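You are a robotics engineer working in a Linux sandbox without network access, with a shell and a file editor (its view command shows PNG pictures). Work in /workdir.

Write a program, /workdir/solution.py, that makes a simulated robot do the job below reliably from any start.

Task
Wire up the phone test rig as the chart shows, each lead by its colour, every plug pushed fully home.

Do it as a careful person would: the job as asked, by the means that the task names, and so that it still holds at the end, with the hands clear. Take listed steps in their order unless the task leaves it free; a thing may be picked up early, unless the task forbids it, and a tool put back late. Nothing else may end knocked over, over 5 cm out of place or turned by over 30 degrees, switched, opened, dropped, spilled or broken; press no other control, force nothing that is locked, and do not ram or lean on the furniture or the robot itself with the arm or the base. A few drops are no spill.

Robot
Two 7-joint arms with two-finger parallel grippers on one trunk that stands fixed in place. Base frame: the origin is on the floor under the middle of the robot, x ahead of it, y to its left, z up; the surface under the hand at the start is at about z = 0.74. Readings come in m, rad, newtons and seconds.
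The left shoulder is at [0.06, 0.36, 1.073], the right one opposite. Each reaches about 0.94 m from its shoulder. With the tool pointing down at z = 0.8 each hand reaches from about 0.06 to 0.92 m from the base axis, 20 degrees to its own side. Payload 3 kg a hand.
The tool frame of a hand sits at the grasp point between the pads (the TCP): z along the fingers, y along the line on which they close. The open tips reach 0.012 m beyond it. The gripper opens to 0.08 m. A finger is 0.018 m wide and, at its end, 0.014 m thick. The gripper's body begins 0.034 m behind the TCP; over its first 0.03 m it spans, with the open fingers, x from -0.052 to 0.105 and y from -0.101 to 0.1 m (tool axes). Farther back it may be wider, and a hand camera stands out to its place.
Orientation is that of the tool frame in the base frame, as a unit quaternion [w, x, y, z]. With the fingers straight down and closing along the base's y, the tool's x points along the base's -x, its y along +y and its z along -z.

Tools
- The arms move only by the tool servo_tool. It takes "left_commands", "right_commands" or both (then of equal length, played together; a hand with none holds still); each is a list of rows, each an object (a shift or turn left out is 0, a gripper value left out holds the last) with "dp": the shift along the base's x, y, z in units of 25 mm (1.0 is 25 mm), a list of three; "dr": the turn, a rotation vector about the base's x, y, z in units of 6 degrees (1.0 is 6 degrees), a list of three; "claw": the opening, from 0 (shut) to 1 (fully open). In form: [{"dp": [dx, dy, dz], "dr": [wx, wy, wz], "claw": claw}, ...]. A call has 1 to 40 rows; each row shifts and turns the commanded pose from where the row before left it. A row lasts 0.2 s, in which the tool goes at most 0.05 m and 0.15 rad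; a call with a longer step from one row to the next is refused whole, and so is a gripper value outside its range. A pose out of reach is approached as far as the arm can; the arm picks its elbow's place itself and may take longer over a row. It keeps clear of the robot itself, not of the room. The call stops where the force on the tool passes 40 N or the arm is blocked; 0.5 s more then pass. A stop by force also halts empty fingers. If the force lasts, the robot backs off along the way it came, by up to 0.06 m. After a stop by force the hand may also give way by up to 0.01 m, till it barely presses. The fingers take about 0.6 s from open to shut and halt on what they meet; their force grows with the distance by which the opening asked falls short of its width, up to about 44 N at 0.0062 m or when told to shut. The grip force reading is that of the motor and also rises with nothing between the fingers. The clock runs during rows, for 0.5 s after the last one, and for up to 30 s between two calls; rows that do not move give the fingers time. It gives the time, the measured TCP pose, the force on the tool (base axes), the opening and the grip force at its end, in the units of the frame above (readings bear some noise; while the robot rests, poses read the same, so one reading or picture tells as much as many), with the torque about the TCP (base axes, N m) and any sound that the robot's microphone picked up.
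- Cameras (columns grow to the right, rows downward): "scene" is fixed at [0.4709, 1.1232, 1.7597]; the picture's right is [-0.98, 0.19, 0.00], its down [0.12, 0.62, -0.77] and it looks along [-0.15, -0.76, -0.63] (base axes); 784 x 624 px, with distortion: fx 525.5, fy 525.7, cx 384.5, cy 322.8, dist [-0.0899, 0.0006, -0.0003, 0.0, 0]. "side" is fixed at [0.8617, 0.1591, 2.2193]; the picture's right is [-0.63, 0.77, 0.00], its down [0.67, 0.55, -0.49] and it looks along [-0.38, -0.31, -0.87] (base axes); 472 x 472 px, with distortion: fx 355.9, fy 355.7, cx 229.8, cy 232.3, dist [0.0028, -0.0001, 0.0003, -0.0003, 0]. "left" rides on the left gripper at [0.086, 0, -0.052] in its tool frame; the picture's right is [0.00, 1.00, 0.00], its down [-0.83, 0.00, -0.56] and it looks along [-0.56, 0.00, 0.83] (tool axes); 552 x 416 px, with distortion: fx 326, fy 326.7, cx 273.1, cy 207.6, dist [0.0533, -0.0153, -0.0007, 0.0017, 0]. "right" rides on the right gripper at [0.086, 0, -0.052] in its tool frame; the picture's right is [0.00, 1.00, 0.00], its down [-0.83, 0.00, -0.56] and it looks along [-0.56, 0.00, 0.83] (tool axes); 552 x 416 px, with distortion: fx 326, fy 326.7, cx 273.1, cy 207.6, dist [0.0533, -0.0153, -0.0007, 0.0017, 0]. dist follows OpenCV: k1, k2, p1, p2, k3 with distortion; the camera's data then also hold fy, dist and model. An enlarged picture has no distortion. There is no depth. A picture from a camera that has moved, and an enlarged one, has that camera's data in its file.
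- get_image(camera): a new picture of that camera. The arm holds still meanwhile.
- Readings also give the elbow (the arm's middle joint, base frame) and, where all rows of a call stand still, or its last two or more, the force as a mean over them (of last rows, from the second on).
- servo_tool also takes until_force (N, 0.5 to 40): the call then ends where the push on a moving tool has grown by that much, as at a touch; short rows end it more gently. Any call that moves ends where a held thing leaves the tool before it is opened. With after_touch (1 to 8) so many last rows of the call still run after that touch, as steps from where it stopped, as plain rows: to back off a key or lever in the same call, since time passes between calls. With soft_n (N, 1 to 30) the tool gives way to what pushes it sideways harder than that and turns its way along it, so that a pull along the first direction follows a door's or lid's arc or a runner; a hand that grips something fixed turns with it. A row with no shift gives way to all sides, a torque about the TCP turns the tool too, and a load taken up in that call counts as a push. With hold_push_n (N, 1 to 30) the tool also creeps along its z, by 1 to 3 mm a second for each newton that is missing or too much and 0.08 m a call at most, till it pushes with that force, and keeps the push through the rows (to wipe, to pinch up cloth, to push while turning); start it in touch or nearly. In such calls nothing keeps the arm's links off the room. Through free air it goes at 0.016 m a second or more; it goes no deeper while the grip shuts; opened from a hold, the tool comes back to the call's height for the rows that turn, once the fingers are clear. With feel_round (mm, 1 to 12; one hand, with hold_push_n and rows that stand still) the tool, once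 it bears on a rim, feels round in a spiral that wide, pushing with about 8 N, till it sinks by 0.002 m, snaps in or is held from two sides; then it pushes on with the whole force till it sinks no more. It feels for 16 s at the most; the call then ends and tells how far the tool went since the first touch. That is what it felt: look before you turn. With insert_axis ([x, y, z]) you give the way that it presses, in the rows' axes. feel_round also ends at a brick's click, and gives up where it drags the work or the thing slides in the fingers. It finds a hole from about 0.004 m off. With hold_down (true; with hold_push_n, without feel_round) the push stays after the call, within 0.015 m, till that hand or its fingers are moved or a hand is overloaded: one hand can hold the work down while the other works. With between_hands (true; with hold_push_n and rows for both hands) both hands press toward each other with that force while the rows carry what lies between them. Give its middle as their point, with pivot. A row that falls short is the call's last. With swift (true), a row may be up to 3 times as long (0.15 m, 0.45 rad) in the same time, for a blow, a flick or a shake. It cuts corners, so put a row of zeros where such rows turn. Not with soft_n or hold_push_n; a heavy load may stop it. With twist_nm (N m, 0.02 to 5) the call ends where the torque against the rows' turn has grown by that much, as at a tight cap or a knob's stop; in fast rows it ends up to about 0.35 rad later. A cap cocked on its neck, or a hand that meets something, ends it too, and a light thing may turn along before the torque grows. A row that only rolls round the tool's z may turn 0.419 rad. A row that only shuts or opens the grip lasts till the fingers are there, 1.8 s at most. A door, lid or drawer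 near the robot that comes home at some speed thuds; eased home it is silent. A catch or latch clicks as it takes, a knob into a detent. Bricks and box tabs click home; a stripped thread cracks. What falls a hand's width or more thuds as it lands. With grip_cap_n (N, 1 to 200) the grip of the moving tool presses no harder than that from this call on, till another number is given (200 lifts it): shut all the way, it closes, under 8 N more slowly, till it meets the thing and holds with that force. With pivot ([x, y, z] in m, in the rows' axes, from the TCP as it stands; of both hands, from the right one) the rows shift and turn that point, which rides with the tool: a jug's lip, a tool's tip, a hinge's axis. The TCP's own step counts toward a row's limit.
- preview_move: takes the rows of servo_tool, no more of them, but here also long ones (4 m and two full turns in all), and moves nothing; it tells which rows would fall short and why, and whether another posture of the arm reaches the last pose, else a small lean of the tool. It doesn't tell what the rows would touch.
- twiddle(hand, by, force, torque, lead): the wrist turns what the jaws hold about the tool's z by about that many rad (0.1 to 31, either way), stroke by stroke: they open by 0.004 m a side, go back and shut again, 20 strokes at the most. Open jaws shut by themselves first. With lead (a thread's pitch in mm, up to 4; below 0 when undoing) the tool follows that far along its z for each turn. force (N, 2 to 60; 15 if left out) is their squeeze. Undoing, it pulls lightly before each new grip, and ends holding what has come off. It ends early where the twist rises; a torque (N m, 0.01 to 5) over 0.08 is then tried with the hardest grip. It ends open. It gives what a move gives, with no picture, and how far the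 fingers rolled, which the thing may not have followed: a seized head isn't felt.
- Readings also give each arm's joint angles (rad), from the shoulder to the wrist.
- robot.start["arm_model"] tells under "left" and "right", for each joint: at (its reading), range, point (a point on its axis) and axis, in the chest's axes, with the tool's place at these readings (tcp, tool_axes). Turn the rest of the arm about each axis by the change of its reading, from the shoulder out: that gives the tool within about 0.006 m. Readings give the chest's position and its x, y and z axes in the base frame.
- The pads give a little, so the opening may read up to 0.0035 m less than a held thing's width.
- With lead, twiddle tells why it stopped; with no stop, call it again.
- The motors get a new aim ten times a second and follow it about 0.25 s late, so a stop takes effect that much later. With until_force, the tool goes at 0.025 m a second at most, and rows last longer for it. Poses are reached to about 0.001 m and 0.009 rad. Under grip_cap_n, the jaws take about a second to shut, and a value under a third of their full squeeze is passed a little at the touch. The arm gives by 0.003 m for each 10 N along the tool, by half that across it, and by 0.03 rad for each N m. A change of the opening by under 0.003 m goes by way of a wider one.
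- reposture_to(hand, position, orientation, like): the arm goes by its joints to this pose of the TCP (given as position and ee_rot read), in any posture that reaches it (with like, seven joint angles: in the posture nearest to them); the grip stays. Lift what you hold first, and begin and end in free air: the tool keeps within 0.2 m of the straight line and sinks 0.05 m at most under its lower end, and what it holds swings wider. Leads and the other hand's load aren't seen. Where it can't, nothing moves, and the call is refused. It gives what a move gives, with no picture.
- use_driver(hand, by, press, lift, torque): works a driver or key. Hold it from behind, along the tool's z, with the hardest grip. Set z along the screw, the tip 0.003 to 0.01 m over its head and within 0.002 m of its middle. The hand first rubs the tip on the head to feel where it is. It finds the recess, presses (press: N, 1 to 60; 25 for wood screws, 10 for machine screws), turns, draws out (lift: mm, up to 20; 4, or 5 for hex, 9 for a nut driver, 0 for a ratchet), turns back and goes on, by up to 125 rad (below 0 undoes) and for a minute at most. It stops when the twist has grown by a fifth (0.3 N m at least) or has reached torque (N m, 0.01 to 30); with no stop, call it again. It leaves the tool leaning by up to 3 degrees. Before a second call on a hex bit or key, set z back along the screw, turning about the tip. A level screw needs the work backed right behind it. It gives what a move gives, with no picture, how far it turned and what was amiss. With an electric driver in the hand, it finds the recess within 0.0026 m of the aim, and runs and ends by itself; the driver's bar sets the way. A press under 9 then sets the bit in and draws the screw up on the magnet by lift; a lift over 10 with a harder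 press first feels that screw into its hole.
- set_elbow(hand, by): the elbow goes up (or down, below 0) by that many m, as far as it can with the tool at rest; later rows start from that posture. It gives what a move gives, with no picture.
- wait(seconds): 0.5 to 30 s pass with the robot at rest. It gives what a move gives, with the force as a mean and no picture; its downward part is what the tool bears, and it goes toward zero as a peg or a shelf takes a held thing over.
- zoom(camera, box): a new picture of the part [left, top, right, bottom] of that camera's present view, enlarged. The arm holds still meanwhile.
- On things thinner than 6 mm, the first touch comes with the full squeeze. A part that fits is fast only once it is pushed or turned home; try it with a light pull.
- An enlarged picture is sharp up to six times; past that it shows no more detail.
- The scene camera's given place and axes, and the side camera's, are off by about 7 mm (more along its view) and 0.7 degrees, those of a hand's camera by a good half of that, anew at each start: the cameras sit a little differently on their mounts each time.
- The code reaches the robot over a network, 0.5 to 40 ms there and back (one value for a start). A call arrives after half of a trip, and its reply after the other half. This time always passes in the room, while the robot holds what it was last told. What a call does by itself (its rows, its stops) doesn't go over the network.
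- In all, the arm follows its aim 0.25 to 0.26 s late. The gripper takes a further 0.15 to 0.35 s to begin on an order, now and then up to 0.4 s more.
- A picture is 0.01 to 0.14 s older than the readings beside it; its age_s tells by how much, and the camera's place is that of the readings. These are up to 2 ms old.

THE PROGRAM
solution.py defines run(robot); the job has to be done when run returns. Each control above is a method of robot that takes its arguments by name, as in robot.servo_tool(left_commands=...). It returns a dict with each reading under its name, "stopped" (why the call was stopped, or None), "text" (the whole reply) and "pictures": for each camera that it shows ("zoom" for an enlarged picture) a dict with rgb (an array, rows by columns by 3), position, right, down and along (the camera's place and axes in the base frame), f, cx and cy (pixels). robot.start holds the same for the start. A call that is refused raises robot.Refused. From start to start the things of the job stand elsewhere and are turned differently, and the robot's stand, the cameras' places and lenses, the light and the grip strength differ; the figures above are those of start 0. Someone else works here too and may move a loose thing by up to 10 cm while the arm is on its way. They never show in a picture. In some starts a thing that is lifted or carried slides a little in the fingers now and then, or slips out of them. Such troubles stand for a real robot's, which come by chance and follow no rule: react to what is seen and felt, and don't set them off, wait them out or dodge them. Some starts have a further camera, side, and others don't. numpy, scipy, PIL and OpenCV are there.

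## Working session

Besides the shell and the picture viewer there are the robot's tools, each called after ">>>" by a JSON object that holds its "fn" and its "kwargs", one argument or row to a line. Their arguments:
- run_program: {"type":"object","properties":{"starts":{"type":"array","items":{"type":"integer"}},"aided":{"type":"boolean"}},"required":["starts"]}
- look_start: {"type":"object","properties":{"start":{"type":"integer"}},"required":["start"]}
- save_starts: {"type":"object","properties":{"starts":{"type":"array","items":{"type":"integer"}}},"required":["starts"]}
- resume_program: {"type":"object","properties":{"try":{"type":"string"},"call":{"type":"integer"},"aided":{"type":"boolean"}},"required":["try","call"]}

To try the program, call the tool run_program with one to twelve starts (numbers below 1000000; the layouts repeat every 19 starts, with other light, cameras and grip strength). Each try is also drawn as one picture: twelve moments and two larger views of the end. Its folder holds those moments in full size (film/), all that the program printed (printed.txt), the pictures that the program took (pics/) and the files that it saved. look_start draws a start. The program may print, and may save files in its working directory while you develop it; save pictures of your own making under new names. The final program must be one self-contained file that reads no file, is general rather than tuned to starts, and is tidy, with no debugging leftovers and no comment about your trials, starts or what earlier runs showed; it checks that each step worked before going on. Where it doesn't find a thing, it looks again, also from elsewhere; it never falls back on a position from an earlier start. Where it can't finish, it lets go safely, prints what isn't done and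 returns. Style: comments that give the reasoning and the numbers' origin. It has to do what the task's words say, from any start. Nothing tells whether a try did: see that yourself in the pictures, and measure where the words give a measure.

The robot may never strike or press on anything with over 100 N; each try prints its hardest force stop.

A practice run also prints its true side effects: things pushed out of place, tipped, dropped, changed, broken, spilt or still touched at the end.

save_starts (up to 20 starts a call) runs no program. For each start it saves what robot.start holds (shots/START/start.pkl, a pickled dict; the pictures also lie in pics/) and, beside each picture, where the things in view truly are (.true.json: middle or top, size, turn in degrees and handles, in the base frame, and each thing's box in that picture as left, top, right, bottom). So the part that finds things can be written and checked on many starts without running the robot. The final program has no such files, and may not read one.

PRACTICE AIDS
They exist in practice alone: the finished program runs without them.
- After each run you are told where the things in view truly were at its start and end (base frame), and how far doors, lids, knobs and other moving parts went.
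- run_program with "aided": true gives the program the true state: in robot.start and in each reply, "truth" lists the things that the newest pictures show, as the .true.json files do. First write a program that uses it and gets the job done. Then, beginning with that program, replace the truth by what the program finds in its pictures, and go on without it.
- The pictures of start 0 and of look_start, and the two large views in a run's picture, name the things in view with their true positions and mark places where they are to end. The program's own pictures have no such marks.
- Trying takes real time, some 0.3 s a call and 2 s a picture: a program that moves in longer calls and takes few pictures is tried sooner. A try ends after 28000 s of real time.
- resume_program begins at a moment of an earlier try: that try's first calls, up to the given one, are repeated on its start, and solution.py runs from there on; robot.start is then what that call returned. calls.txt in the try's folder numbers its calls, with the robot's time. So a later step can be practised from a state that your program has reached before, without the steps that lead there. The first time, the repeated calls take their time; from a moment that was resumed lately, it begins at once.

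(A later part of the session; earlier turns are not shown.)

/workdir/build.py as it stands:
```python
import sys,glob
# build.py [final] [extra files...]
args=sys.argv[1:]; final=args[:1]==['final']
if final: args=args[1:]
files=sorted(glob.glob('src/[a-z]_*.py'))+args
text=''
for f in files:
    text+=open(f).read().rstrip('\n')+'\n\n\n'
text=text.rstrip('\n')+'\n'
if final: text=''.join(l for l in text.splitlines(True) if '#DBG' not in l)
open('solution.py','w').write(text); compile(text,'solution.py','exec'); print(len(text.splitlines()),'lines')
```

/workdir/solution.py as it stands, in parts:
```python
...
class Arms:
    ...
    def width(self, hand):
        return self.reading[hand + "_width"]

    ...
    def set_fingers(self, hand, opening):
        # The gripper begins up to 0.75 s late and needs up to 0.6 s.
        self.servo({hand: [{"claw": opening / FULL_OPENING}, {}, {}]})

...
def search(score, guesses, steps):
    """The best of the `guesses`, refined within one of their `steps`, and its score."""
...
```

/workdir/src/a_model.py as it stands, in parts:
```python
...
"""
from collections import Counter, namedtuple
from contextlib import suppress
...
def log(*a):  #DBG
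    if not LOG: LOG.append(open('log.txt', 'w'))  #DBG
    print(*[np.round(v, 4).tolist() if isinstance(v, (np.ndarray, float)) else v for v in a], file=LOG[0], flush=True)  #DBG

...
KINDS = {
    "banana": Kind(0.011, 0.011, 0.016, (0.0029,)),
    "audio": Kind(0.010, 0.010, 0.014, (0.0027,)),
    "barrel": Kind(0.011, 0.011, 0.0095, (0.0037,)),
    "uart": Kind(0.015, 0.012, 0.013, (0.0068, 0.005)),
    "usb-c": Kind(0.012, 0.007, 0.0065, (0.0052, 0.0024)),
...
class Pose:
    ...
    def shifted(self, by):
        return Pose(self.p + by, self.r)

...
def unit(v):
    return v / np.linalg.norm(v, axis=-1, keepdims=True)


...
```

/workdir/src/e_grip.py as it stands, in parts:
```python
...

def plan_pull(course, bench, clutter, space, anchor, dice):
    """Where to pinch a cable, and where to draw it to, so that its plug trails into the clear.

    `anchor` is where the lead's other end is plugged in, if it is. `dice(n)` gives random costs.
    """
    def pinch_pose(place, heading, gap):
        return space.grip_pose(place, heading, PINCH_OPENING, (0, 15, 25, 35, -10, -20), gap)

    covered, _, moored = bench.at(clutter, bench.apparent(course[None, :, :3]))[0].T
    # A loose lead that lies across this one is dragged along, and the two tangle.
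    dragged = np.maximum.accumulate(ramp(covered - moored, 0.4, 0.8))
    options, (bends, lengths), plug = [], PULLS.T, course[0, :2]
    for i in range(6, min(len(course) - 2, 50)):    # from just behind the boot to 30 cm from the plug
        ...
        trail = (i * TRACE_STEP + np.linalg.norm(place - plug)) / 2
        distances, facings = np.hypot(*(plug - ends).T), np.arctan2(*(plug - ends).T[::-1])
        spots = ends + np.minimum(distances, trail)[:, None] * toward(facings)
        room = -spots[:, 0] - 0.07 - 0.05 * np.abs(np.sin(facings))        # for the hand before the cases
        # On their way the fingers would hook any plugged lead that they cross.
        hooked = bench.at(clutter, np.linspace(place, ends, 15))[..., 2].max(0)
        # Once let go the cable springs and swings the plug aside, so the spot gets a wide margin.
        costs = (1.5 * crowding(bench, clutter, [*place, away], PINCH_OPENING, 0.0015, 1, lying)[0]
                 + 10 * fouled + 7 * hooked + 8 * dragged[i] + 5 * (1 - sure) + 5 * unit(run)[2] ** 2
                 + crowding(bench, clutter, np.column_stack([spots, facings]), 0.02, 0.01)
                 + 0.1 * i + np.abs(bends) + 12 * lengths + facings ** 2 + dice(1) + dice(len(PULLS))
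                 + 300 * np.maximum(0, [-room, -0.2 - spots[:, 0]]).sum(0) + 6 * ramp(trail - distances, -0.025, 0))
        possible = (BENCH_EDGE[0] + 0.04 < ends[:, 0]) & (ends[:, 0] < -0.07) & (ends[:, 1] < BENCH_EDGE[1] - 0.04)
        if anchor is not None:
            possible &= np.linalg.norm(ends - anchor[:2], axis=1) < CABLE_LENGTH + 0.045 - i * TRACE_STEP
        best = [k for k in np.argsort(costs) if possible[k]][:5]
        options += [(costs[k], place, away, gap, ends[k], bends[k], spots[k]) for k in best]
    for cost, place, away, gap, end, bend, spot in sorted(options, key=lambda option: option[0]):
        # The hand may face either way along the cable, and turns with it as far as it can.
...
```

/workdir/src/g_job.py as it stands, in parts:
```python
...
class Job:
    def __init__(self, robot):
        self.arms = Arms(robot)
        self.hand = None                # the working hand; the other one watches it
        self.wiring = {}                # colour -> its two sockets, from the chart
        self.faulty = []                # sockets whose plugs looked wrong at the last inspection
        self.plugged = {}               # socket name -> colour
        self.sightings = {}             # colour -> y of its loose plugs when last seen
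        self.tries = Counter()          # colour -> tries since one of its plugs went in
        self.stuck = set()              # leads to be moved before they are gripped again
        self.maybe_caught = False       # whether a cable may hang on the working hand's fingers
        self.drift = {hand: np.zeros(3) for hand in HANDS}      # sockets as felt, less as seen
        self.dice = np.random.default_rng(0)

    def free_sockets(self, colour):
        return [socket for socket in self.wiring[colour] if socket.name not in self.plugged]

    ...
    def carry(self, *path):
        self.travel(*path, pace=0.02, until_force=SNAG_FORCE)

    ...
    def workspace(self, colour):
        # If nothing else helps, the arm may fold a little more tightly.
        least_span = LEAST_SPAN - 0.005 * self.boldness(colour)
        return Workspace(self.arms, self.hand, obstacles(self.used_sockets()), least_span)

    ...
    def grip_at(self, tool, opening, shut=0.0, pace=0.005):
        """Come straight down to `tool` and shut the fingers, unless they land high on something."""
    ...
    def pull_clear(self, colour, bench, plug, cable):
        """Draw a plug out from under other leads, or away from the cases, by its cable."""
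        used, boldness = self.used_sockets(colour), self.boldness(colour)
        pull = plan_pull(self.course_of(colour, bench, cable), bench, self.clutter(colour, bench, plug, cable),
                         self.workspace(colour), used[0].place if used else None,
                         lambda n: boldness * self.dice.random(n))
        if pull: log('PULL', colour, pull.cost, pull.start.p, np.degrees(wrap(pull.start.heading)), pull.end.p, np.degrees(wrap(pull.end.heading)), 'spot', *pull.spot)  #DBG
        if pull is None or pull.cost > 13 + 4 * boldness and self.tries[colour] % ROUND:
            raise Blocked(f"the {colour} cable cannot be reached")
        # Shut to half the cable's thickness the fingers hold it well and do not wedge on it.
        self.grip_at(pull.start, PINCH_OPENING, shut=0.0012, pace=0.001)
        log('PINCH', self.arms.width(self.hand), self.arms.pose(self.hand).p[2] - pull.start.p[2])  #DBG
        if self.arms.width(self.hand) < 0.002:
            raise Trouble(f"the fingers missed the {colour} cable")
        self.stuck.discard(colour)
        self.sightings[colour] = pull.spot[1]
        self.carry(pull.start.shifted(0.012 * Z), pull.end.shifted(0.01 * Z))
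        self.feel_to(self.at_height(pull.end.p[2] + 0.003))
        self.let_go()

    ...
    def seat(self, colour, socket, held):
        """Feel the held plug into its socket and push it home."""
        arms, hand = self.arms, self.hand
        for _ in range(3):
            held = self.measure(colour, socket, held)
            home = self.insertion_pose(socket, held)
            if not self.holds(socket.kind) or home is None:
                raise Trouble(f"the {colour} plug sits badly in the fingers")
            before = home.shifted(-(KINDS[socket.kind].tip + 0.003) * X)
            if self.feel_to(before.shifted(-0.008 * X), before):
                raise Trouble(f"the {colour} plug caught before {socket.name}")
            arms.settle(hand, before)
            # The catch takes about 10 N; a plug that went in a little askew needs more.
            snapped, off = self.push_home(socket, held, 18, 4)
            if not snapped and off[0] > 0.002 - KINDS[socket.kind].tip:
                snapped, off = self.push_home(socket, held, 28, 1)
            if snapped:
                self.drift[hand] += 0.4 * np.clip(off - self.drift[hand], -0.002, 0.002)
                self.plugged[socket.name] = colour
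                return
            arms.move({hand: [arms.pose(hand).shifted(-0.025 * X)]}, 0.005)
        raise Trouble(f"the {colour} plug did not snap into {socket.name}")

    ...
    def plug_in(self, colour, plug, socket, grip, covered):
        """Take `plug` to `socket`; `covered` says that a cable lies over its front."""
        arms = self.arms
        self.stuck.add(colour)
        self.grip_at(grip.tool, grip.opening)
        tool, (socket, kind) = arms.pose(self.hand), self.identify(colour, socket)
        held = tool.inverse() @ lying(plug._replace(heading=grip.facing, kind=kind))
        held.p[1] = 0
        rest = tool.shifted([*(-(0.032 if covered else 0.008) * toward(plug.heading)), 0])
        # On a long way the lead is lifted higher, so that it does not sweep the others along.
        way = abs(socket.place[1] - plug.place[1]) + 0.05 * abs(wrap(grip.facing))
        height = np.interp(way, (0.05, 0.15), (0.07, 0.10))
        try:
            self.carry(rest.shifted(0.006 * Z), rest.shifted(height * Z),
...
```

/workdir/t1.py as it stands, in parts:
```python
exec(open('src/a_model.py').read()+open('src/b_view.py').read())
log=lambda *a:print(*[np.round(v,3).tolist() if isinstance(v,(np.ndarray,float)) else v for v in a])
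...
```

```bash
cd /workdir; cat src/d_find.py
```

```text
# ---------------------------------------------------------------------------------------------
# Fitting a plug's outline to a picture
# ---------------------------------------------------------------------------------------------

FINGER_REACH, FINGER_HALF_WIDTH, FINGER_THICKNESS = 0.012, 0.009, 0.014     # from the data sheet


def guesses_round(guess, reach, counts):
    return guess + np.array(list(product(*map(np.linspace, -np.array(reach), reach, counts))))


def search(score, guesses, steps):
    """The best of the `guesses`, refined within one of their `steps`, and its score."""
    results = []
    for guess in guesses[np.argsort(-score(guesses))[:5]]:
        for reach in (np.array(steps), np.array(steps) / 3):
            finer = guesses_round(guess, reach, (5, 5, 5))
            scores = score(finer)
            guess = finer[scores.argmax()]
        results.append((guess, float(scores.max())))
    return max(results, key=lambda result: result[1])


def placed(guesses, points):
    """The plane `points` as each (x, y, angle) guess moves them: guesses x points x 2."""
    x, y, angle = np.atleast_2d(guesses).T[..., None]
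    c, s = np.cos(angle), np.sin(angle)
    return np.stack([x + c * points[:, 0] - s * points[:, 1], y + s * points[:, 0] + c * points[:, 1]], -1)


def patch(u_range, v_range, step=0.001):
    """Points that evenly fill a rectangle and its mirror image about the u axis."""
    u, v = (np.arange(a + step / 2, b, step) for a, b in (u_range, v_range))
    return np.array(list(product(u, np.r_[v, -v])))


def plug_outline(kind, from_side):
    """Points on a plug's outline, their normals, and how far each edge reaches in depth."""
    width, height, tip, inner = KINDS[kind]
    order = -1 if from_side else 1
    body, body_depth = np.array([width, height])[::order] / 2 - (0, 0.002)      # edges rounded by 2 mm
    # The tips are 1 mm slimmer all round than the outlines printed on their sockets.
    metal, metal_depth = np.array(inner)[::order] - 0.001 if len(inner) == 2 else (inner[0] - 0.001, 0)
    end = BODY_LENGTH / 2
    edges = [((0.002 - end, body), (end - 0.002, body), body_depth),
             ((end, body - 0.001), (end, min(metal + 0.001, body - 0.002)), body_depth),
             ((end + 0.001, metal), (end + tip - 0.002, metal), metal_depth),
             ((end + tip, metal / 2), (end + tip, 0), 0),
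             ((-end, min(0.0042, body - 0.001)), (-end, body - 0.0005), body_depth),
             ((-end - BOOT_LENGTH, 0.0025), (-end - 0.001, 0.0032), 0)]
    rows = []
    for a, b, depth in edges:
        run = np.subtract(b, a)
        # Few edges run crosswise, and they alone fix the plug lengthwise: sample them densely.
        count = 2 + int(np.linalg.norm(run) / (0.0015 if run[0] else 0.0005))
        rows += [(*point, *(unit(run)[::-1] * (-1, 1)), depth) for point in np.linspace(a, b, count)]
    rows = np.vstack([rows, np.array(rows) * (1, -1, 1, -1, 1)])
    return rows[:, :2], rows[:, 2:4], rows[:, 4]


class Sheet:
    """A rectangle of the plane z = 0 of `plane`, squared up from a view."""

    def __init__(self, view, plane, low, high, step):
        self.step, self.corner = step, np.array(high)
        self.eye = plane.inverse().apply(view.pose.p)
        points = grid([*high, 0], -step * X, -step * Y, *(np.subtract(high, low) / step).astype(int))
        self.points, self.places = points[..., :2], plane.apply(points)
        self.rgb = rgb = view.sample(view.rgb, self.places)
        self.seen = view.shows(self.places)
        self.plain = ramp((rgb.min(2) + 12) / (rgb.max(2) + 12), 0.62, 0.78)       # 1 where colourless
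        self.cover = {colour: hue_match(rgb, colour) for colour in HUES}

    def at(self, image, points):
        pixels = ((self.corner - points) / self.step).astype(np.float32)
        return cv2.remap(image.astype(np.float32, copy=False), pixels[..., 1], pixels[..., 0], cv2.INTER_LINEAR)

    def finger_crossings(self, view, tool, axis, levels):
        """Where the lines of sight cross planes of the tool frame, square to one of its axes."""
        eye = tool.inverse().apply(view.pose.p)
        rays = tool.inverse().apply(self.places) - eye
        return [eye + rays * ((level - eye[axis]) / rays[..., axis, None]) for level in levels]

    def outline_scorer(self, kind, colour, from_side=False):
        """A function that rates (x, y, angle) guesses: about 0.8 for a plug in plain sight."""
        points, normals, depths = plug_outline(kind, from_side)
        plastic = points[:, 0] <= BODY_LENGTH / 2
        layers = np.dstack([blurred(np.log(self.rgb + 25), 0.0003 / self.step), self.cover[colour]])
        plain, seen = self.plain.astype(np.float32), self.seen.astype(np.float32)
        gap = 0.0005 + self.step / 2
        faint = 0.06 if colour == "white" else 0.12      # contrast that earns half the marks

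        def score(guesses):
            spots, outward = placed(guesses, points), placed(guesses * (0, 0, 1), normals)
            # Seen at a slant, a body looks wider by its depth.
            slant = np.abs(((spots - self.eye[:2]) * outward).sum(-1) / self.eye[2])
            within, beyond = (spots + (slant * depths + side)[..., None] * outward for side in (-gap, gap))
            inside = self.at(layers, within)
            change = inside - self.at(layers, beyond)
            contrast = np.linalg.norm(change[..., :3], axis=-1)
            # Any edge counts, however faint, if the plug's own stuff lies inside it.
            merit = np.where(plastic, inside[..., 3], self.at(plain, within)) * contrast / (contrast + faint) - 0.25
            if colour != "white" or not from_side:      # from there the bench may look just as white
                merit += 0.5 * plastic * change[..., 3]
            # A stray cable makes one edge; a plug makes both.
            one, other = np.split(merit * self.at(seen, spots), 2, axis=1)
            return (0.5 * np.minimum(one, other) + 0.25 * (one + other)).mean(1)

        return score


def side_scorer(view, tool, expected, kind, colour):
    """A function that rates a held plug's shifts and turn from `expected`, by a side view."""
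    sheet = Sheet(view, tool @ expected @ Pose(r=turned(np.pi / 2 * X)), (-0.055, -0.03), (0.055, 0.03), 0.0002)
    near = np.sign(tool.inverse().apply(view.pose.p)[1]) * (KINDS[kind].width / 2 + np.array([0, FINGER_THICKNESS]))
    finger = np.any([(np.abs(hits[..., 0]) < FINGER_HALF_WIDTH + 0.001) & (hits[..., 2] < FINGER_REACH)
                     for hits in sheet.finger_crossings(view, tool, 1, near)], 0)
    sheet.seen &= ~finger
    # Black and white are judged against the white finger in the same light.
    shade = sheet.rgb.max(2) / np.median(sheet.rgb.max(2)[finger])
    sheet.cover.update(black=sheet.plain * ramp(-shade, -0.6, -0.4), white=sheet.plain * ramp(shade, 0.4, 0.6))
    side_scorer.sheet = sheet  #DBG
    return sheet.outline_scorer(kind, colour, from_side=True)


def measure_hold(scorers, expected):
    """A held plug's pose in the tool frame, and how well its outline fits the side views.

    The flat pads fix all but its two shifts and its turn in their plane.
    """
    tips = expected.inverse().apply((FINGER_REACH - 0.001) * Z + np.outer((-1, 0, 1), FINGER_HALF_WIDTH * X))[:, ::2]

    def score(guesses):
        # In doubt the plug is where it was gripped, and it cannot hang more than 3 mm below the tips.
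        x, z, angle = guesses.T[..., None]
        lowest = ((tips[:, 1] - z) * np.cos(angle) - (tips[:, 0] - x) * np.sin(angle)).min(1)
        return (np.mean([scorer(guesses) for scorer in scorers], 0) - 0.2 * ramp(lowest, 0.003, 0.006)
                - 0.04 * np.linalg.norm(guesses / (0.012, 0.006, 0.35), axis=1))

    fit, quality = search(score, guesses_round(0, (0.016, 0.008, 0.56), (33, 21, 17)), (0.001, 0.0008, 0.05))
    measure_hold.fit = fit  #DBG
    return expected @ Pose([fit[0], 0, fit[1]], turned(-fit[2] * Y)), quality


def cable_on_fingers(view, tool):
    """Whether a cable hangs on the ledge behind a pad, in a view of the hand's own shut fingers.

    The two pads then show as one even, dark patch, 16 mm wide, between two white strips. Any
    cable breaks that evenness: even a black one is a third darker. Soft shadows fall on the
    ledge itself, so there only a sharp edge counts.
    """
    def on_front(ys, zs):
        return np.array([[(FINGER_HALF_WIDTH, y, z) for y in ys] for z in zs])

    parts = (on_front(np.linspace(-0.006, 0.006, 25), np.linspace(-0.004, 0.008, 25)),
             on_front(np.linspace(-0.004, 0.004, 17), np.linspace(-0.012, -0.007, 11)),
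             on_front((-0.0103, 0.0103), np.linspace(-0.002, 0.007, 19)))
    shades, flaws = np.log(blurred(cv2.medianBlur(view.rgb, 5), 1.5) + 10), []
    for shift in guesses_round(0, (0, 0.003, 0.003), (1, 13, 13)):       # so near, the camera's aim is a little off
        pads, ledge, strips = (view.sample(shades, tool.apply(part + shift)) for part in parts)
        flaws.append(max(np.ptp(pads, axis=1).max(), np.abs(ledge[:, 2:] - ledge[:, :-2]).max(),
                         0.5 - (strips - np.median(pads, (0, 1))).min()))
    cable_on_fingers.values = min(flaws)  #DBG
    return min(flaws) > 0.27


# ---------------------------------------------------------------------------------------------
# Finding leads on the bench
# ---------------------------------------------------------------------------------------------

Plug = namedtuple("Plug", "place heading kind score")       # place: the middle of its body, (x, y)
PLUG_LEVEL = 0.005      # a lying plug's middle is 3.5 to 6 mm above the bench
PLUG_SCORE = 0.25       # a half-covered plug scores about 0.3, a piece of cable under 0.2
TRACE_STEP = 0.006
BENCH_EDGE = (-0.325, 0.125)    # 1 cm inside its near edge and its left edge
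BRACKETS = [np.array([-0.011, (low[1] + high[1]) / 2]) for low, high in CASES.values()]


def toward(heading):
    return np.stack([np.cos(heading), np.sin(heading)], -1)


def offsets_from(plug, points):
    """How far `points` lie along a plug and across it."""
    return (points - plug.place) @ turned(plug.heading * Z)[:2, :2]


def overlap(a, b):
    return (np.abs(offsets_from(b, a.place)) < (0.022, 0.008)).all()


class BenchMap(Sheet):
    """The bench round `centre`, with a 0..1 map of where each colour of lead covers it."""

    def __init__(self, view, tool, opening, centre, reach, step, level=PLUG_LEVEL):
        super().__init__(view, Pose(level * Z), (max(centre[0] - reach, BENCH_EDGE[0]), centre[1] - reach),
                         (min(centre[0] + reach, 0.0), centre[1] + reach), step)
        # The fingers' near and far faces, with some room to spare.
        for hits in self.finger_crossings(view, tool, 0, (0.011, -0.013)):
            self.seen &= (hits[..., 2] > 0.014) | (np.abs(hits[..., 1]) < opening / 2 - 0.007)
        self.seen &= self.points[..., 1] < BENCH_EDGE[1]
        self.level = level
        grey, bare = self.rgb.mean(2), self.seen & (self.plain > 0.99)
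        bare &= np.abs(grey / self.bench_light(grey, bare) - 1) < 0.15
        shade = grey / self.bench_light(grey, bare)
        # Black plastic shows under half the bench's brightness, but for its glossy top, which is
        # filled in. White plastic shows a quarter more; so do the cases' metal brackets.
        metal = np.any([(np.abs(self.points - place) < 0.0135).all(-1) for place in BRACKETS], 0)
        self.cover.update(black=self.plain * ramp(-shade, -0.6, -0.42),
                          white=self.plain * ramp(shade, 1.08, 1.24) * ~metal)
        self.cover = {colour: (cover * self.seen).astype(np.float32) for colour, cover in self.cover.items()}
        self.shade = shade  #DBG

    def bench_light(self, grey, bare):
        """The bench's own brightness: a median over 6 cm, too wide for a lead to sway it."""
        size = tuple(int(n * self.step / 0.004) for n in grey.shape[::-1])
        weight, total = (cv2.resize(image.astype(np.float32), size, interpolation=cv2.INTER_AREA)
                         for image in (bare, bare * grey))
        nearby = blurred(total, 4) / (blurred(weight, 4) + 1e-9)
        coarse = cv2.medianBlur(np.clip(total + (1 - weight) * nearby, 1, 255).astype(np.uint8), 15)
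        return cv2.resize(blurred(coarse.astype(np.float32), 1.5), grey.shape[::-1])

    def apparent(self, points):
        """Where points in space show on this map."""
        return self.eye[:2] + (points[..., :2] - self.eye[:2]) / (1 - (points[..., 2:] - self.level) / self.eye[2])

    def likely(self, colour):
        """0..1: where this lead may be. It may also go on unseen under another one."""
        others = np.max([cover for other, cover in self.cover.items() if other != colour], 0)
        return blurred(np.maximum(self.cover[colour], 0.35 * others), 0.001 / self.step)

    def plugs(self, colour, kinds):
        """The plugs of this colour, best match first."""
        own = self.cover[colour]
        if colour == "black":
            disc = cv2.getStructuringElement(cv2.MORPH_ELLIPSE, (2 * int(0.005 / self.step) + 1,) * 2)
            own = cv2.morphologyEx(own, cv2.MORPH_CLOSE, disc)
        # What lies under another lead may or may not be this one.
        maybe = np.maximum(own, 0.5 * np.max([self.cover[other] for other in HUES if other != colour], 0))
        # Blurred by 3 mm a cable alone stays near 0.5, while a plug's body comes close to 1.
        thick = np.minimum(blurred(own, 0.003 / self.step) + 0.25, blurred(maybe, 0.003 / self.step))
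        scorers = {kind: self.outline_scorer(kind, colour) for kind in kinds}
        if "uart" in kinds:     # being nearly square, this one may also rest on its edge
            flat, on_edge = scorers["uart"], self.outline_scorer(ON_EDGE["uart"], colour)
            scorers["uart"] = lambda guesses: np.maximum(flat(guesses), on_edge(guesses))
        found = []
        for _ in range(8):
            if thick.max() < 0.55:
                break
            seed = self.points[np.unravel_index(thick.argmax(), thick.shape)]
            thick[np.linalg.norm(self.points - seed, axis=-1) < 0.009] = 0
            plug = self.fit_plug(blurred(maybe, 0.001 / self.step), seed, scorers)
            if plug.score > PLUG_SCORE and not any(overlap(plug, other) for other in found):
                found.append(plug)
                extent = (0.024, KINDS[plug.kind].width / 2 + 0.002)
                thick[(np.abs(offsets_from(plug, self.points)) < extent).all(-1)] = 0
        return sorted(found, key=lambda plug: -plug.score)

    def fit_plug(self, cover, seed, scorers):
        """A coloured bar between bare strips gives the plug's axis; its outline gives the rest."""
        half = np.mean([KINDS[kind].width for kind in scorers]) / 2
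        bar, strips = (patch((-0.014, 0.014), across, 0.002) for across in ((0, half), (half + 0.001, half + 0.004)))
        guesses = guesses_round([*seed, 0], (0.009, 0.009, np.pi / 2), (10, 10, 25))
        merit = self.at(cover, placed(guesses, bar)).mean(1) - 0.6 * self.at(cover, placed(guesses, strips)).mean(1)
        axis = guesses[merit.argmax()]
        near = guesses_round(0, (0.009, 0.002, 0.14), (15, 5, 5))
        guesses = np.vstack([np.column_stack([placed(axis, near[:, :2])[0], axis[2] + flip + near[:, 2]])
                            for flip in (0, np.pi)])
        fits = {kind: search(score, guesses, (0.001, 0.001, 0.05)) for kind, score in scorers.items()}
        kind = max(fits, key=lambda kind: fits[kind][1])
        (x, y, heading), score = fits[kind]
        return Plug(np.array([x, y]), wrap(heading), kind, score)

    def cable(self, colour, plug, length):
        """Follow a lead from the middle of `plug` backward: rows of (x, y, direction)."""
        worth = self.likely(colour) - 0.4
        away = plug.heading + np.pi
        paths = np.array([[[*(plug.place + i * TRACE_STEP * toward(away)), away] for i in range(4)]])
        totals, best = np.zeros(1), (0, paths[0])
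        bends = np.linspace(-0.45, 0.45, 9)     # the cable does not bend tighter than 13 mm
        for _ in range(int(length / TRACE_STEP) - 3):
            last = paths[:, -1:]
            directions = last[..., 2] + bends
            halfway, ends = (last[..., :2] + share * TRACE_STEP * toward(directions) for share in (0.5, 1))
            gains = (totals[:, None] + self.at(worth, halfway) + self.at(worth, ends) - 2 * bends ** 2).ravel()
            steps = np.dstack([ends, directions]).reshape(-1, 3)
            order = np.argsort(-gains)
            _, distinct = np.unique(np.round(steps[order] / (0.002, 0.002, 0.2)), axis=0, return_index=True)
            keep = order[np.sort(distinct)[:150]]
            paths, totals = np.concatenate([paths[keep // len(bends)], steps[keep, None]], 1), gains[keep]
            best = max(best, (totals[0], paths[0]), key=lambda entry: entry[0])
        return best[1]

    def course(self, colour, cable, maps):
        """A traced cable in space, by `maps` from other places: rows of (x, y, z, how sure, 0..1)."""
        heights = np.arange(0.002, 0.09, 0.002)
        eye = self.eye + self.level * Z
        rays = np.column_stack([cable[:, :2], np.full(len(cable), self.level)]) - eye
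        points = eye + rays[:, None] * ((eye[2] - heights) / self.eye[2])[:, None]
        merits = np.mean([bench.at(bench.likely(colour), bench.apparent(points)) for bench in maps], 0)
        # In doubt a cable lies on the bench, and it rises by about 4 mm a step at most.
        gains, jumps = merits - 2 * heights, 0.1 * ((heights[:, None] - heights) / 0.004) ** 2

        def best_before(rows):
            totals = accumulate(rows[:-1], lambda total, row: (total + row - jumps).max(1), initial=0 * heights)
            return np.array(list(totals))

        best = np.arange(len(cable)), (best_before(gains) + gains + best_before(gains[::-1])[::-1]).argmax(1)
        return np.column_stack([points[best], ramp(merits[best], 0.3, 0.7)])

    def stroke(self, cable, width):
        pixels = ((self.corner - cable[:, :2]) / self.step)[:, ::-1].round().astype(np.int32)
        return cv2.polylines(np.zeros(self.seen.shape, np.uint8), [pixels], False, 1, int(width / self.step)) > 0

    def clutter(self, colour, plug, cable, hanging, plugged):
        """Three maps of what is in the way of taking `plug`: anything at all, what stands higher
        than a lying cable, and the leads of the `plugged` colours, which cannot give way.

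        `hanging` is the path from this lead's seated plug, which no colour tells from `plug`.
        """
        along, across = np.moveaxis(offsets_from(plug, self.points), -1, 0)
        beside = np.abs(across) - KINDS[plug.kind].width / 2
        itself, body = (np.abs(along - 0.004) < 0.028) & (beside < 0.0025), (np.abs(along) < 0.012) & (beside < -0.001)
        own, covers = itself | self.stroke(cable, 0.009), dict(self.cover)
        # The plug's own shadow passes for black and its metal tip for white.
        for other, mask in (("black", own & ~body), ("white", itself & (along > 0.012)), (colour, own)):
            covers[other] = covers[other] * ~mask
        cores = ramp(blurred(np.max(list(covers.values()), 0), 0.003 / self.step), 0.68, 0.78)
        for path in hanging:
            covers[colour] = np.maximum(covers[colour], itself & self.stroke(path, 0.004))
        things, moored = (np.max([cover * (other in some) for other, cover in covers.items()], 0)
                          for some in (COLOURS, plugged))
        bodies = things * cv2.dilate(cores, np.ones((int(0.009 / self.step),) * 2))
        # From its socket a cable sinks to the bench within 13 cm; till then it shows out of place.
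        raised = ramp(self.points[..., 0], -0.13, -0.05)
        heights = PLUG_LEVEL + (SOCKET_Z - PLUG_LEVEL) * raised
        hung = raised * self.at(moored, self.apparent(np.dstack([self.points, heights])))
        return np.dstack([things + 0.15 * ~self.seen, 2.5 * bodies + hung,
                          cv2.dilate(moored, np.ones((int(0.015 / self.step),) * 2))]).astype(np.float32)

    def lying_on(self, colour, plugs):
        """The coloured leads that lie across this one."""
        paths = [self.cable(colour, plug, CABLE_LENGTH / 2)[:, :2] for plug in plugs]
        path = np.hstack([np.linspace(path[:-1], path[1:], 4) for path in paths])
        hidden = self.at(self.cover[colour], path) < 0.3
        return [other for other, cover in self.cover.items() if (self.at(cover, path) * hidden > 0.8).sum() >= 2]
```

```bash
cd /workdir; python3 summ.py 031 '*' 2>&1 | cut -c1-420; grep -n "limit" runs/031_start164/log.txt | cut -c1-230
```

```text
## 031_start100 All 18 plugs are home as the chart shows. E10
  yellow@403: g9.7H P16 <yellow cable cannot be reached>
  pink@612: g1.4 OK | g- P16 <pink cable cannot be reached>
  blue@671: g1.0 OK | g- P3 | g11.8 P4 <shake off> | g18.0H P6 <shake off> | g1.9 OK
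  yellow@959: g18.0H P18 <yellow cable cannot be reached>
  pink@974: g7.6H P14 <shake off> | g14.0 P13 | g2.4H OK
  yellow@1160: g17.9H P17 | g14.5H P19 | g86.8H P7 | g0.4 OK | g0.0 OK E
  press@1415: ~HUB_12V ok E
## 031_start102 All 18 plugs are home as the chart shows. E5
  red@507: g2.8 OK <shake off> | unseen P2 | g1.4 OK
  blue@786: g11.7 P3 | g1.3 OK | g2.8 OK
  white@920: g0.9 OK | g20.0 P4 <shake off> | g15.4H P10 | g0.0 OK
  press@1160: ~HUB_12V ok E
## 031_start126 All 18 plugs are home as the chart shows. E53
  white@135: g0.0 OK | g7.4H P3 <shake off> | g0.3 OK
  pink@567: g2.2 no(-1.0) no(-0.4) OK | g3.5 OK
  blue@703: g2.3 OK | g10.8 P7 <stop force tool changed by as much> <shake off> | g7.7 P11 <stop force tool changed by as much> | g19.8 P8 <stop force tool changed by as much> | g20.4 P9 <stop force tool changed by as much>
  green@989: g32.7 P12 <shake off> | g9.0H P38 <green cable cannot be reached>
  blue@1160: g20.4 P20 <stop force tool changed by as much> <shake off> | unseen P24 <stop force tool changed by as much> |
  lift@1316: ~FIXTURE_UART pop! OK E
  blue@1407: unseen P37 <blue cable cannot be reached>
  green@1450: g3.7 OK | g46.3H P21 <green cable cannot be reached>
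  blue@1503: g18.1H P6 <shake off> | g16.4 P4 <shake off> | g0.3 OK
  green@1722: g2.6 <stop force tool changed by as much> | g4.5 <stop force tool changed by as much> | g5.1H P44 <green cable cannot be reached> | g5.2H P49 <green cable cannot be reached> | g5.1H P50 <green cable cannot be reached> |
  lift@1843: ~FIXTURE_TEST pop! OK E
  green@1931: g35.7 P58 <green cable cannot be reached> | g35.9 P38 <green cable cannot be reached> | g35.7 P36 <green cable cannot be reached> | g35.5 P37 <green cable cannot be reached> | g34.5 P44 <green cable cannot be reached> | g35.9 P39 <stop force tool changed by as much> |
  lift@2157: ~FIXTURE_TEST pop! OK E
  green@2248: unseen P11 <stop force tool changed by as much> <shake off> | g3.7H OK E
  press@2428: ~FIXTURE_UART (0.5) ~HUB_12V ok E
## 031_start145 All 18 plugs are home as the chart shows. E57
  white@135: g0.0 OK | g7.4H P3 <shake off> | g0.6 OK
  pink@559: g1.0 OK | <pink was not there a closer look> | unseen P4 | g0.3 OK
  blue@713: g15.5H P5 | g2.5 OK | g8.3H P14 <blue cable cannot be reached>
  green@831: g57.2 P13 <green cable cannot be reached>
  blue@935: g27.2H P16 <shake off> | g12.3H <blue cable cannot be reached>
  green@1032: g2.7H OK | g2.5 <landed 0.015 m too high> | g1.7 P4 <stop force tool changed by as much> | g1.8 OK
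  blue@1198: g24.8H P14 | g3.5H OK E
  press@1380: ~HUB_12V ok E
## 031_start164 All 18 plugs are home as the chart shows. E27
  white@133: g0.0 OK | g5.4 P3 40N <shake off> | g2.9 OK
  pink@476: g1.2 OK | g21.5 P2 | g1.3 OK
  blue@600: g15.4H P6 | g3.3H OK | g4.3 q0.12 OK
  red@750: g32.1H P4 40N | g1.9 OK <shake off> | g7.6H P2 40N <stop force tool changed by as much> | g6.5 OK
  orange@1024: g0.0 OK | g1.5 OK E
  CHECK FIXTURE USB white 0.72 [-0.7, -2.0, 6.9]
  redo@1136: ~FIXTURE_USB pop! OK
  press@1175: ~HUB_12V ok E
## 031_start183 All 18 plugs are home as the chart shows. E47
  purple@43: <refused> g0.3 OK | g0.0 OK
  white@143: g0.0 OK | g2.3 <landed 0.008 m too high> | g9.1H P4 <shake off> | g1.1 OK
  black@516: g0.9 <landed 0.010 m too high> | g0.3 P2 | g0.1 OK <shake off> | g1.8 OK
  pink@685: g2.4 OK | g8.8 P11 | g8.2 P20 <pink cable cannot be reached>
  blue@779: g0.9 OK | g21.8H P31 <blue cable cannot be reached>
  green@848: g94.7H P32 <green cable cannot be reached>
  blue@1000: g17.7H P8 <shake off> | g0.6 OK
  green@1122: g0.9 OK | g16.9 P5 <missed green cable> | g16.9 P5 <stop force tool changed by as much> | g16.8 P6 <stop force tool changed by as much> | g16.8 P6 <missed green cable> | g16.7 P6 <stop force tool changed by as much> | g16.8 P7 <stop force tool changed by as much> |
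  lift@1386: ~FIXTURE_TEST pop! OK E
  green@1487: g12.8H P4 | g0.9 OK E
  press@1621: ~HUB_12V ok E
## 031_start93 All 18 plugs are home as the chart shows. E12
  yellow@230: g2.7 <closed 0.0032 m yellow> <shake off> <shake off> <shake off> <shake off> | P9 <shake off> <shake off> <shake off> <shake off> | g3.1H <landed 0.007 m too high> <shake off> <shake off> <shake off> <shake off> | g3.2H P6 <shake off> <shake off> <shake off> <shake off>
  green@714: g0.6 OK | g0.7 no(7.7) no(7.8) q-0.04 q-0.11 <green could not be made out in> | g0.0 P2 | g1.7 OK
  pink@1204: g0.6 OK | unseen P8 <shake off> | g0.8 OK
  white@1375: g14.7H P16 <white cable cannot be reached>
  white@1506: g11.6H P16 | g1.2 <stop held thing left tool; command> | g4.9 <closed 0.0000 m white> | g4.2 P9 | g7.1H <closed 0.0000 m white> | g9.3H OK | g3.5H OK E
  press@1785: ~HUB_12V ok E
## 031_start95 All 18 plugs are home as the chart shows. E7
  red@394: g9.6H P11 <stop force tool changed by as much> <shake off> | g10.0 P5 <stop force tool changed by as much> | g0.0 OK | g4.2 OK
  yellow@587: g57.2H P3 | g2.6H OK <shake off> | g57.1 P14 <yellow cable cannot be reached>
  blue@703: g0.2 OK | g15.8H P3 <shake off> | g17.7 P3 | g0.1 OK
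  orange@980: g4.1 <orange sits badly in> | g1.9 P2 | g0.0 OK | g18.4H P4 | g0.0 OK
  yellow@1187: g59.1 P15 <stop force tool changed by as much> | g42.1H P13 <stop force tool changed by as much> | g72.2 P14 <stop force tool changed by as much> | g28.7H P13 <stop force tool changed by as much> | g29.0H P15 <stop force tool changed by as much> |
  lift@1360: ~METER_COM pop! OK
  press@1514: ~HUB_12V ok E
## 031_start97 All 18 plugs are home as the chart shows. E9
  green@329: g41.0H P16 <green cable cannot be reached>
  purple@509: g1.6 <landed 0.008 m too high> | g2.0 P7 <missed purple cable> | g1.8 OK | g1.8 OK
  pink@659: g4.8H OK | g6.5 P8 <missed pink cable> | g1.3 OK
  green@865: g42.3H P16 <shake off> | g4.6 OK | g0.0 OK
  press@1068: ~HUB_12V ok E
## 031_start98 All 18 plugs are home as the chart shows. E9
  green@515: g2.2 OK | g12.1 P3 | g0.7 OK
  pink@746: g26.2H P6 | g48.3H P12 | g0.7 OK | g0.0 OK
  purple@944: g2.4 OK | unseen P10 <stop force tool changed by as much> | g2.7 OK
  press@1113: ~HUB_12V ok E
172:   . 130 203.9 r [-0.1997, -0.6053, 0.0124] e [0.6, -0.4, 1.4] F [-0.9, -0.6, 0.9] w 0.0127 q [-0.6, 0.6, 0.7, 2.6, -1.3, 0.4, -1.0]  stopped in row 7 (right hand): the force on the tool passed its limit at 40 N (the readings 
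586:   . 436 775.5 l [-0.2322, -0.135, 0.0138] e [-0.0, -0.2, 1.4] F [-0.4, -0.8, 0.2] w 0.0127 q [-1.1, 0.8, 1.0, 2.7, -1.3, 0.7, -1.8]  stopped in row 8 (left hand): the force on the tool passed its limit at 40 N (the readings a
668:   . 499 885.9 l [-0.1791, -0.0993, 0.0122] e [-0.2, 0.7, 1.2] F [1.2, 0.8, -0.7] w 0.0096 q [-1.2, 0.8, 1.0, 2.6, -1.5, 0.7, -2.7]  stopped in row 1 (left hand): the force on the tool passed its limit at 40 N (the readings ar
```

```bash
cd /workdir; cp -r src src_031; python3 - <<'E'
import re
def sub(f,a,b):
    t=open(f).read(); assert t.count(a)==1,(f,a,t.count(a)); open(f,'w').write(t.replace(a,b))
g='src/g_job.py'; e='src/e_grip.py'
sub('src/a_model.py',"from collections import Counter, namedtuple","from collections import Counter, defaultdict, namedtuple")
sub(g,"""        self.stuck = set()              # leads to be moved before they are gripped again
""","""        self.stuck = set()              # leads to be moved before they are gripped again
        self.snags = defaultdict(list)  # colour -> where its cable was pinched in vain since it last moved
""")
sub(g,"""                         self.workspace(colour), used[0].place if used else None,
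""","""                         self.workspace(colour), used[0].place if used else None, self.snags[colour],
""")
sub(g,"""        # Shut to half the cable's thickness the fingers hold it well and do not wedge on it.
""","""        self.snags[colour].append(pull.start.p[:2])
        # Shut to half the cable's thickness the fingers hold it well and do not wedge on it.
""")
sub(g,"""        self.carry(pull.start.shifted(0.012 * Z), pull.end.shifted(0.01 * Z))
""","""        self.carry(pull.start.shifted(0.012 * Z), pull.end.shifted(0.01 * Z))
        self.snags[colour].clear()
""")
sub(g,"""                self.plugged[socket.name] = colour
                return
""","""                self.plugged[socket.name] = colour
                self.snags[colour].clear()
                return
""")
sub(g,"""        self.grip_at(grip.tool, grip.opening)
        tool, (socket, kind)""","""        # The full squeeze would wedge a cable on the pads, so it is kept for what is as thick as a plug.
        gauge = min(KINDS[free.kind].height for free in self.free_sockets(colour)) - 0.003
        self.grip_at(grip.tool, grip.opening, shut=gauge)
        log('GAUGE', gauge, arms.width(self.hand))  #DBG
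        if arms.width(self.hand) > gauge + 0.0005:
            arms.set_fingers(self.hand, 0)
        tool, (socket, kind)""")
sub(e,"def plan_pull(course, bench, clutter, space, anchor, dice):","def plan_pull(course, bench, clutter, space, anchor, snags, dice):")
sub(e,"""    `anchor` is where the lead's other end is plugged in, if it is. `dice(n)` gives random costs.
""","""    `anchor` is where the lead's other end is plugged in, if it is. `snags` are the places where
    a pinch came to nothing. `dice(n)` gives random costs.
""")
sub(e,"""                 + 10 * fouled + 7 * hooked + 8 * dragged[i] + 5 * (1 - sure) + 5 * unit(run)[2] ** 2
""","""                 + 10 * fouled + 7 * hooked + 8 * dragged[i] + 5 * (1 - sure) + 5 * unit(run)[2] ** 2
                 + 6 * sum(np.linalg.norm(place - snag) < 0.025 for snag in snags)
""")
E
python3 build.py final; awk 'length>120{print FILENAME": "FNR": "length}' solution.py; python3 - <<'E'
import ast,re,collections
t=open('/workdir/solution.py').read(); tree=ast.parse(t)
names=collections.Counter(re.findall(r'[A-Za-z_]\w*',t))
defs=set()
for n in ast.walk(tree):
    if isinstance(n,(ast.FunctionDef,ast.ClassDef)): defs.add(n.name)
    if isinstance(n,ast.Name) and isinstance(n.ctx,ast.Store): defs.add(n.id)
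    if isinstance(n,ast.Attribute) and isinstance(n.ctx,ast.Store): defs.add(n.attr)
    if isinstance(n,ast.alias): defs.add(n.asname or n.name)
    if isinstance(n,ast.arg): defs.add(n.arg)
print('once:',[d for d in defs if names[d]==1])
print([l for l in t.splitlines() if re.search(r'log\(|pickle|open\(|\.tag|DBG',l)])
E
grep -n "GAUGE\|GRIP" runs/031_start93/log.txt | head -3; python3 lg.py 031_start93 232 262
```

```text
1773 lines
once: ['__matmul__']
['    grey, margin, found = np.log(view.rgb.mean(2) + 20), int(reach / FACE_STEP), []', '        layers = np.dstack([blurred(np.log(self.rgb + 25), 0.0003 / self.step), self.cover[colour]])', '    shades, flaws = np.log(blurred(cv2.medianBlur(view.rgb, 5), 1.5) + 10), []']
144 234.1 l [-0.12 -0.184 0.1878] e [-0.4 0.4 0.3] F [-0.0 1.2 0.6] w 0.08   
VIEW 146_left  over
FOUND yellow [(0.78 [-0.082 -0.17] -38 'banana') (0.56 [-0.143 -0.131] 153 'banana')]
147 237.3 l [-0.2115 -0.1309 0.0974] e [0.8 -0.1 -0.1] F [-0.3 0.3 0.0] w 0.08   
VIEW 149_zoom  close -0.1426 -0.1308 0.0650 
CLOSE yellow 0.4485 [-0.1297 -0.1368] 157.4561 METER COM grip (2.7 0.02 157 20) False 
150 243.7 l [-0.1244 -0.1393 0.0902] e [-0.3 -0.2 0.2] F [0.1 -0.3 -0.4] w 0.0203   
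151 245.0 l [-0.1241 -0.1387 0.055] e [-0.0 0.4 -0.3] F [-0.2 -0.4 -0.3] w 0.0203   
152 247.3 l [-0.124 -0.139 0.0213] e [0.1 0.1 -0.0] F [0.5 0.0 -0.1] w 0.0203   
153 248.6 l [-0.124 -0.1391 0.0154] e [0.1 0.0 0.1] F [0.5 -0.5 1.0] w 0.0203   
154 250.2 l [-0.1221 -0.1398 0.0213] e [2.0 -0.7 6.0] F [0.9 1.4 12.5] w 0.0032   
TROUBLE the fingers closed to 0.0032 m on the yellow plug
155 252.7 l [-0.1219 -0.1394 0.0232] e [2.2 -0.3 7.9] F [0.1 0.2 -0.5] w 0.0111   
156 253.6 l [-0.1227 -0.1387 0.023] e [-0.8 0.7 -67.0] F [0.1 -0.9 2.6] w 0.0111   STOP2l the force on the tool changed by as much as was asked; the commanded pose now li
NOTE shake off
157 254.8 l [-0.1218 -0.139 0.0236] e [-1.8 -0.3 0.6] F [-2.1 -0.2 3.2] w 0.0111   
158 256.3 l [-0.1213 -0.1395 0.0236] e [-1.3 -0.8 0.6] F [-1.2 -0.6 3.4] w 0.0498   
159 258.8 l [-0.1055 -0.1024 0.0234] e [-19.7 -46.9 0.4] F [-1.0 -0.4 1.7] w 0.0499   STOP4l the force on the tool changed by as much as was asked; the commanded pose now
160 260.1 l [-0.1096 -0.111 0.0234] e [44.6 110.9 0.4] F [-0.3 -1.8 0.5] w 0.0498   STOP2l the force on the tool changed by as much as was asked; the commanded pose now l
161 261.3 l [-0.1107 -0.1145 0.0234] e [9.3 24.2 0.4] F [1.7 -1.0 0.8] w 0.0501   STOP2l the force on the tool changed by as much as was asked; the commanded pose now lie
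```

```bash
cd /workdir; python3 build.py; rm -rf src_032; cp -r src src_032; df -h /workdir | tail -1; du -sh runs
```

```text
1831 lines
/dev/vda        252G  2.5G   79G   3% /
850M	runs
```

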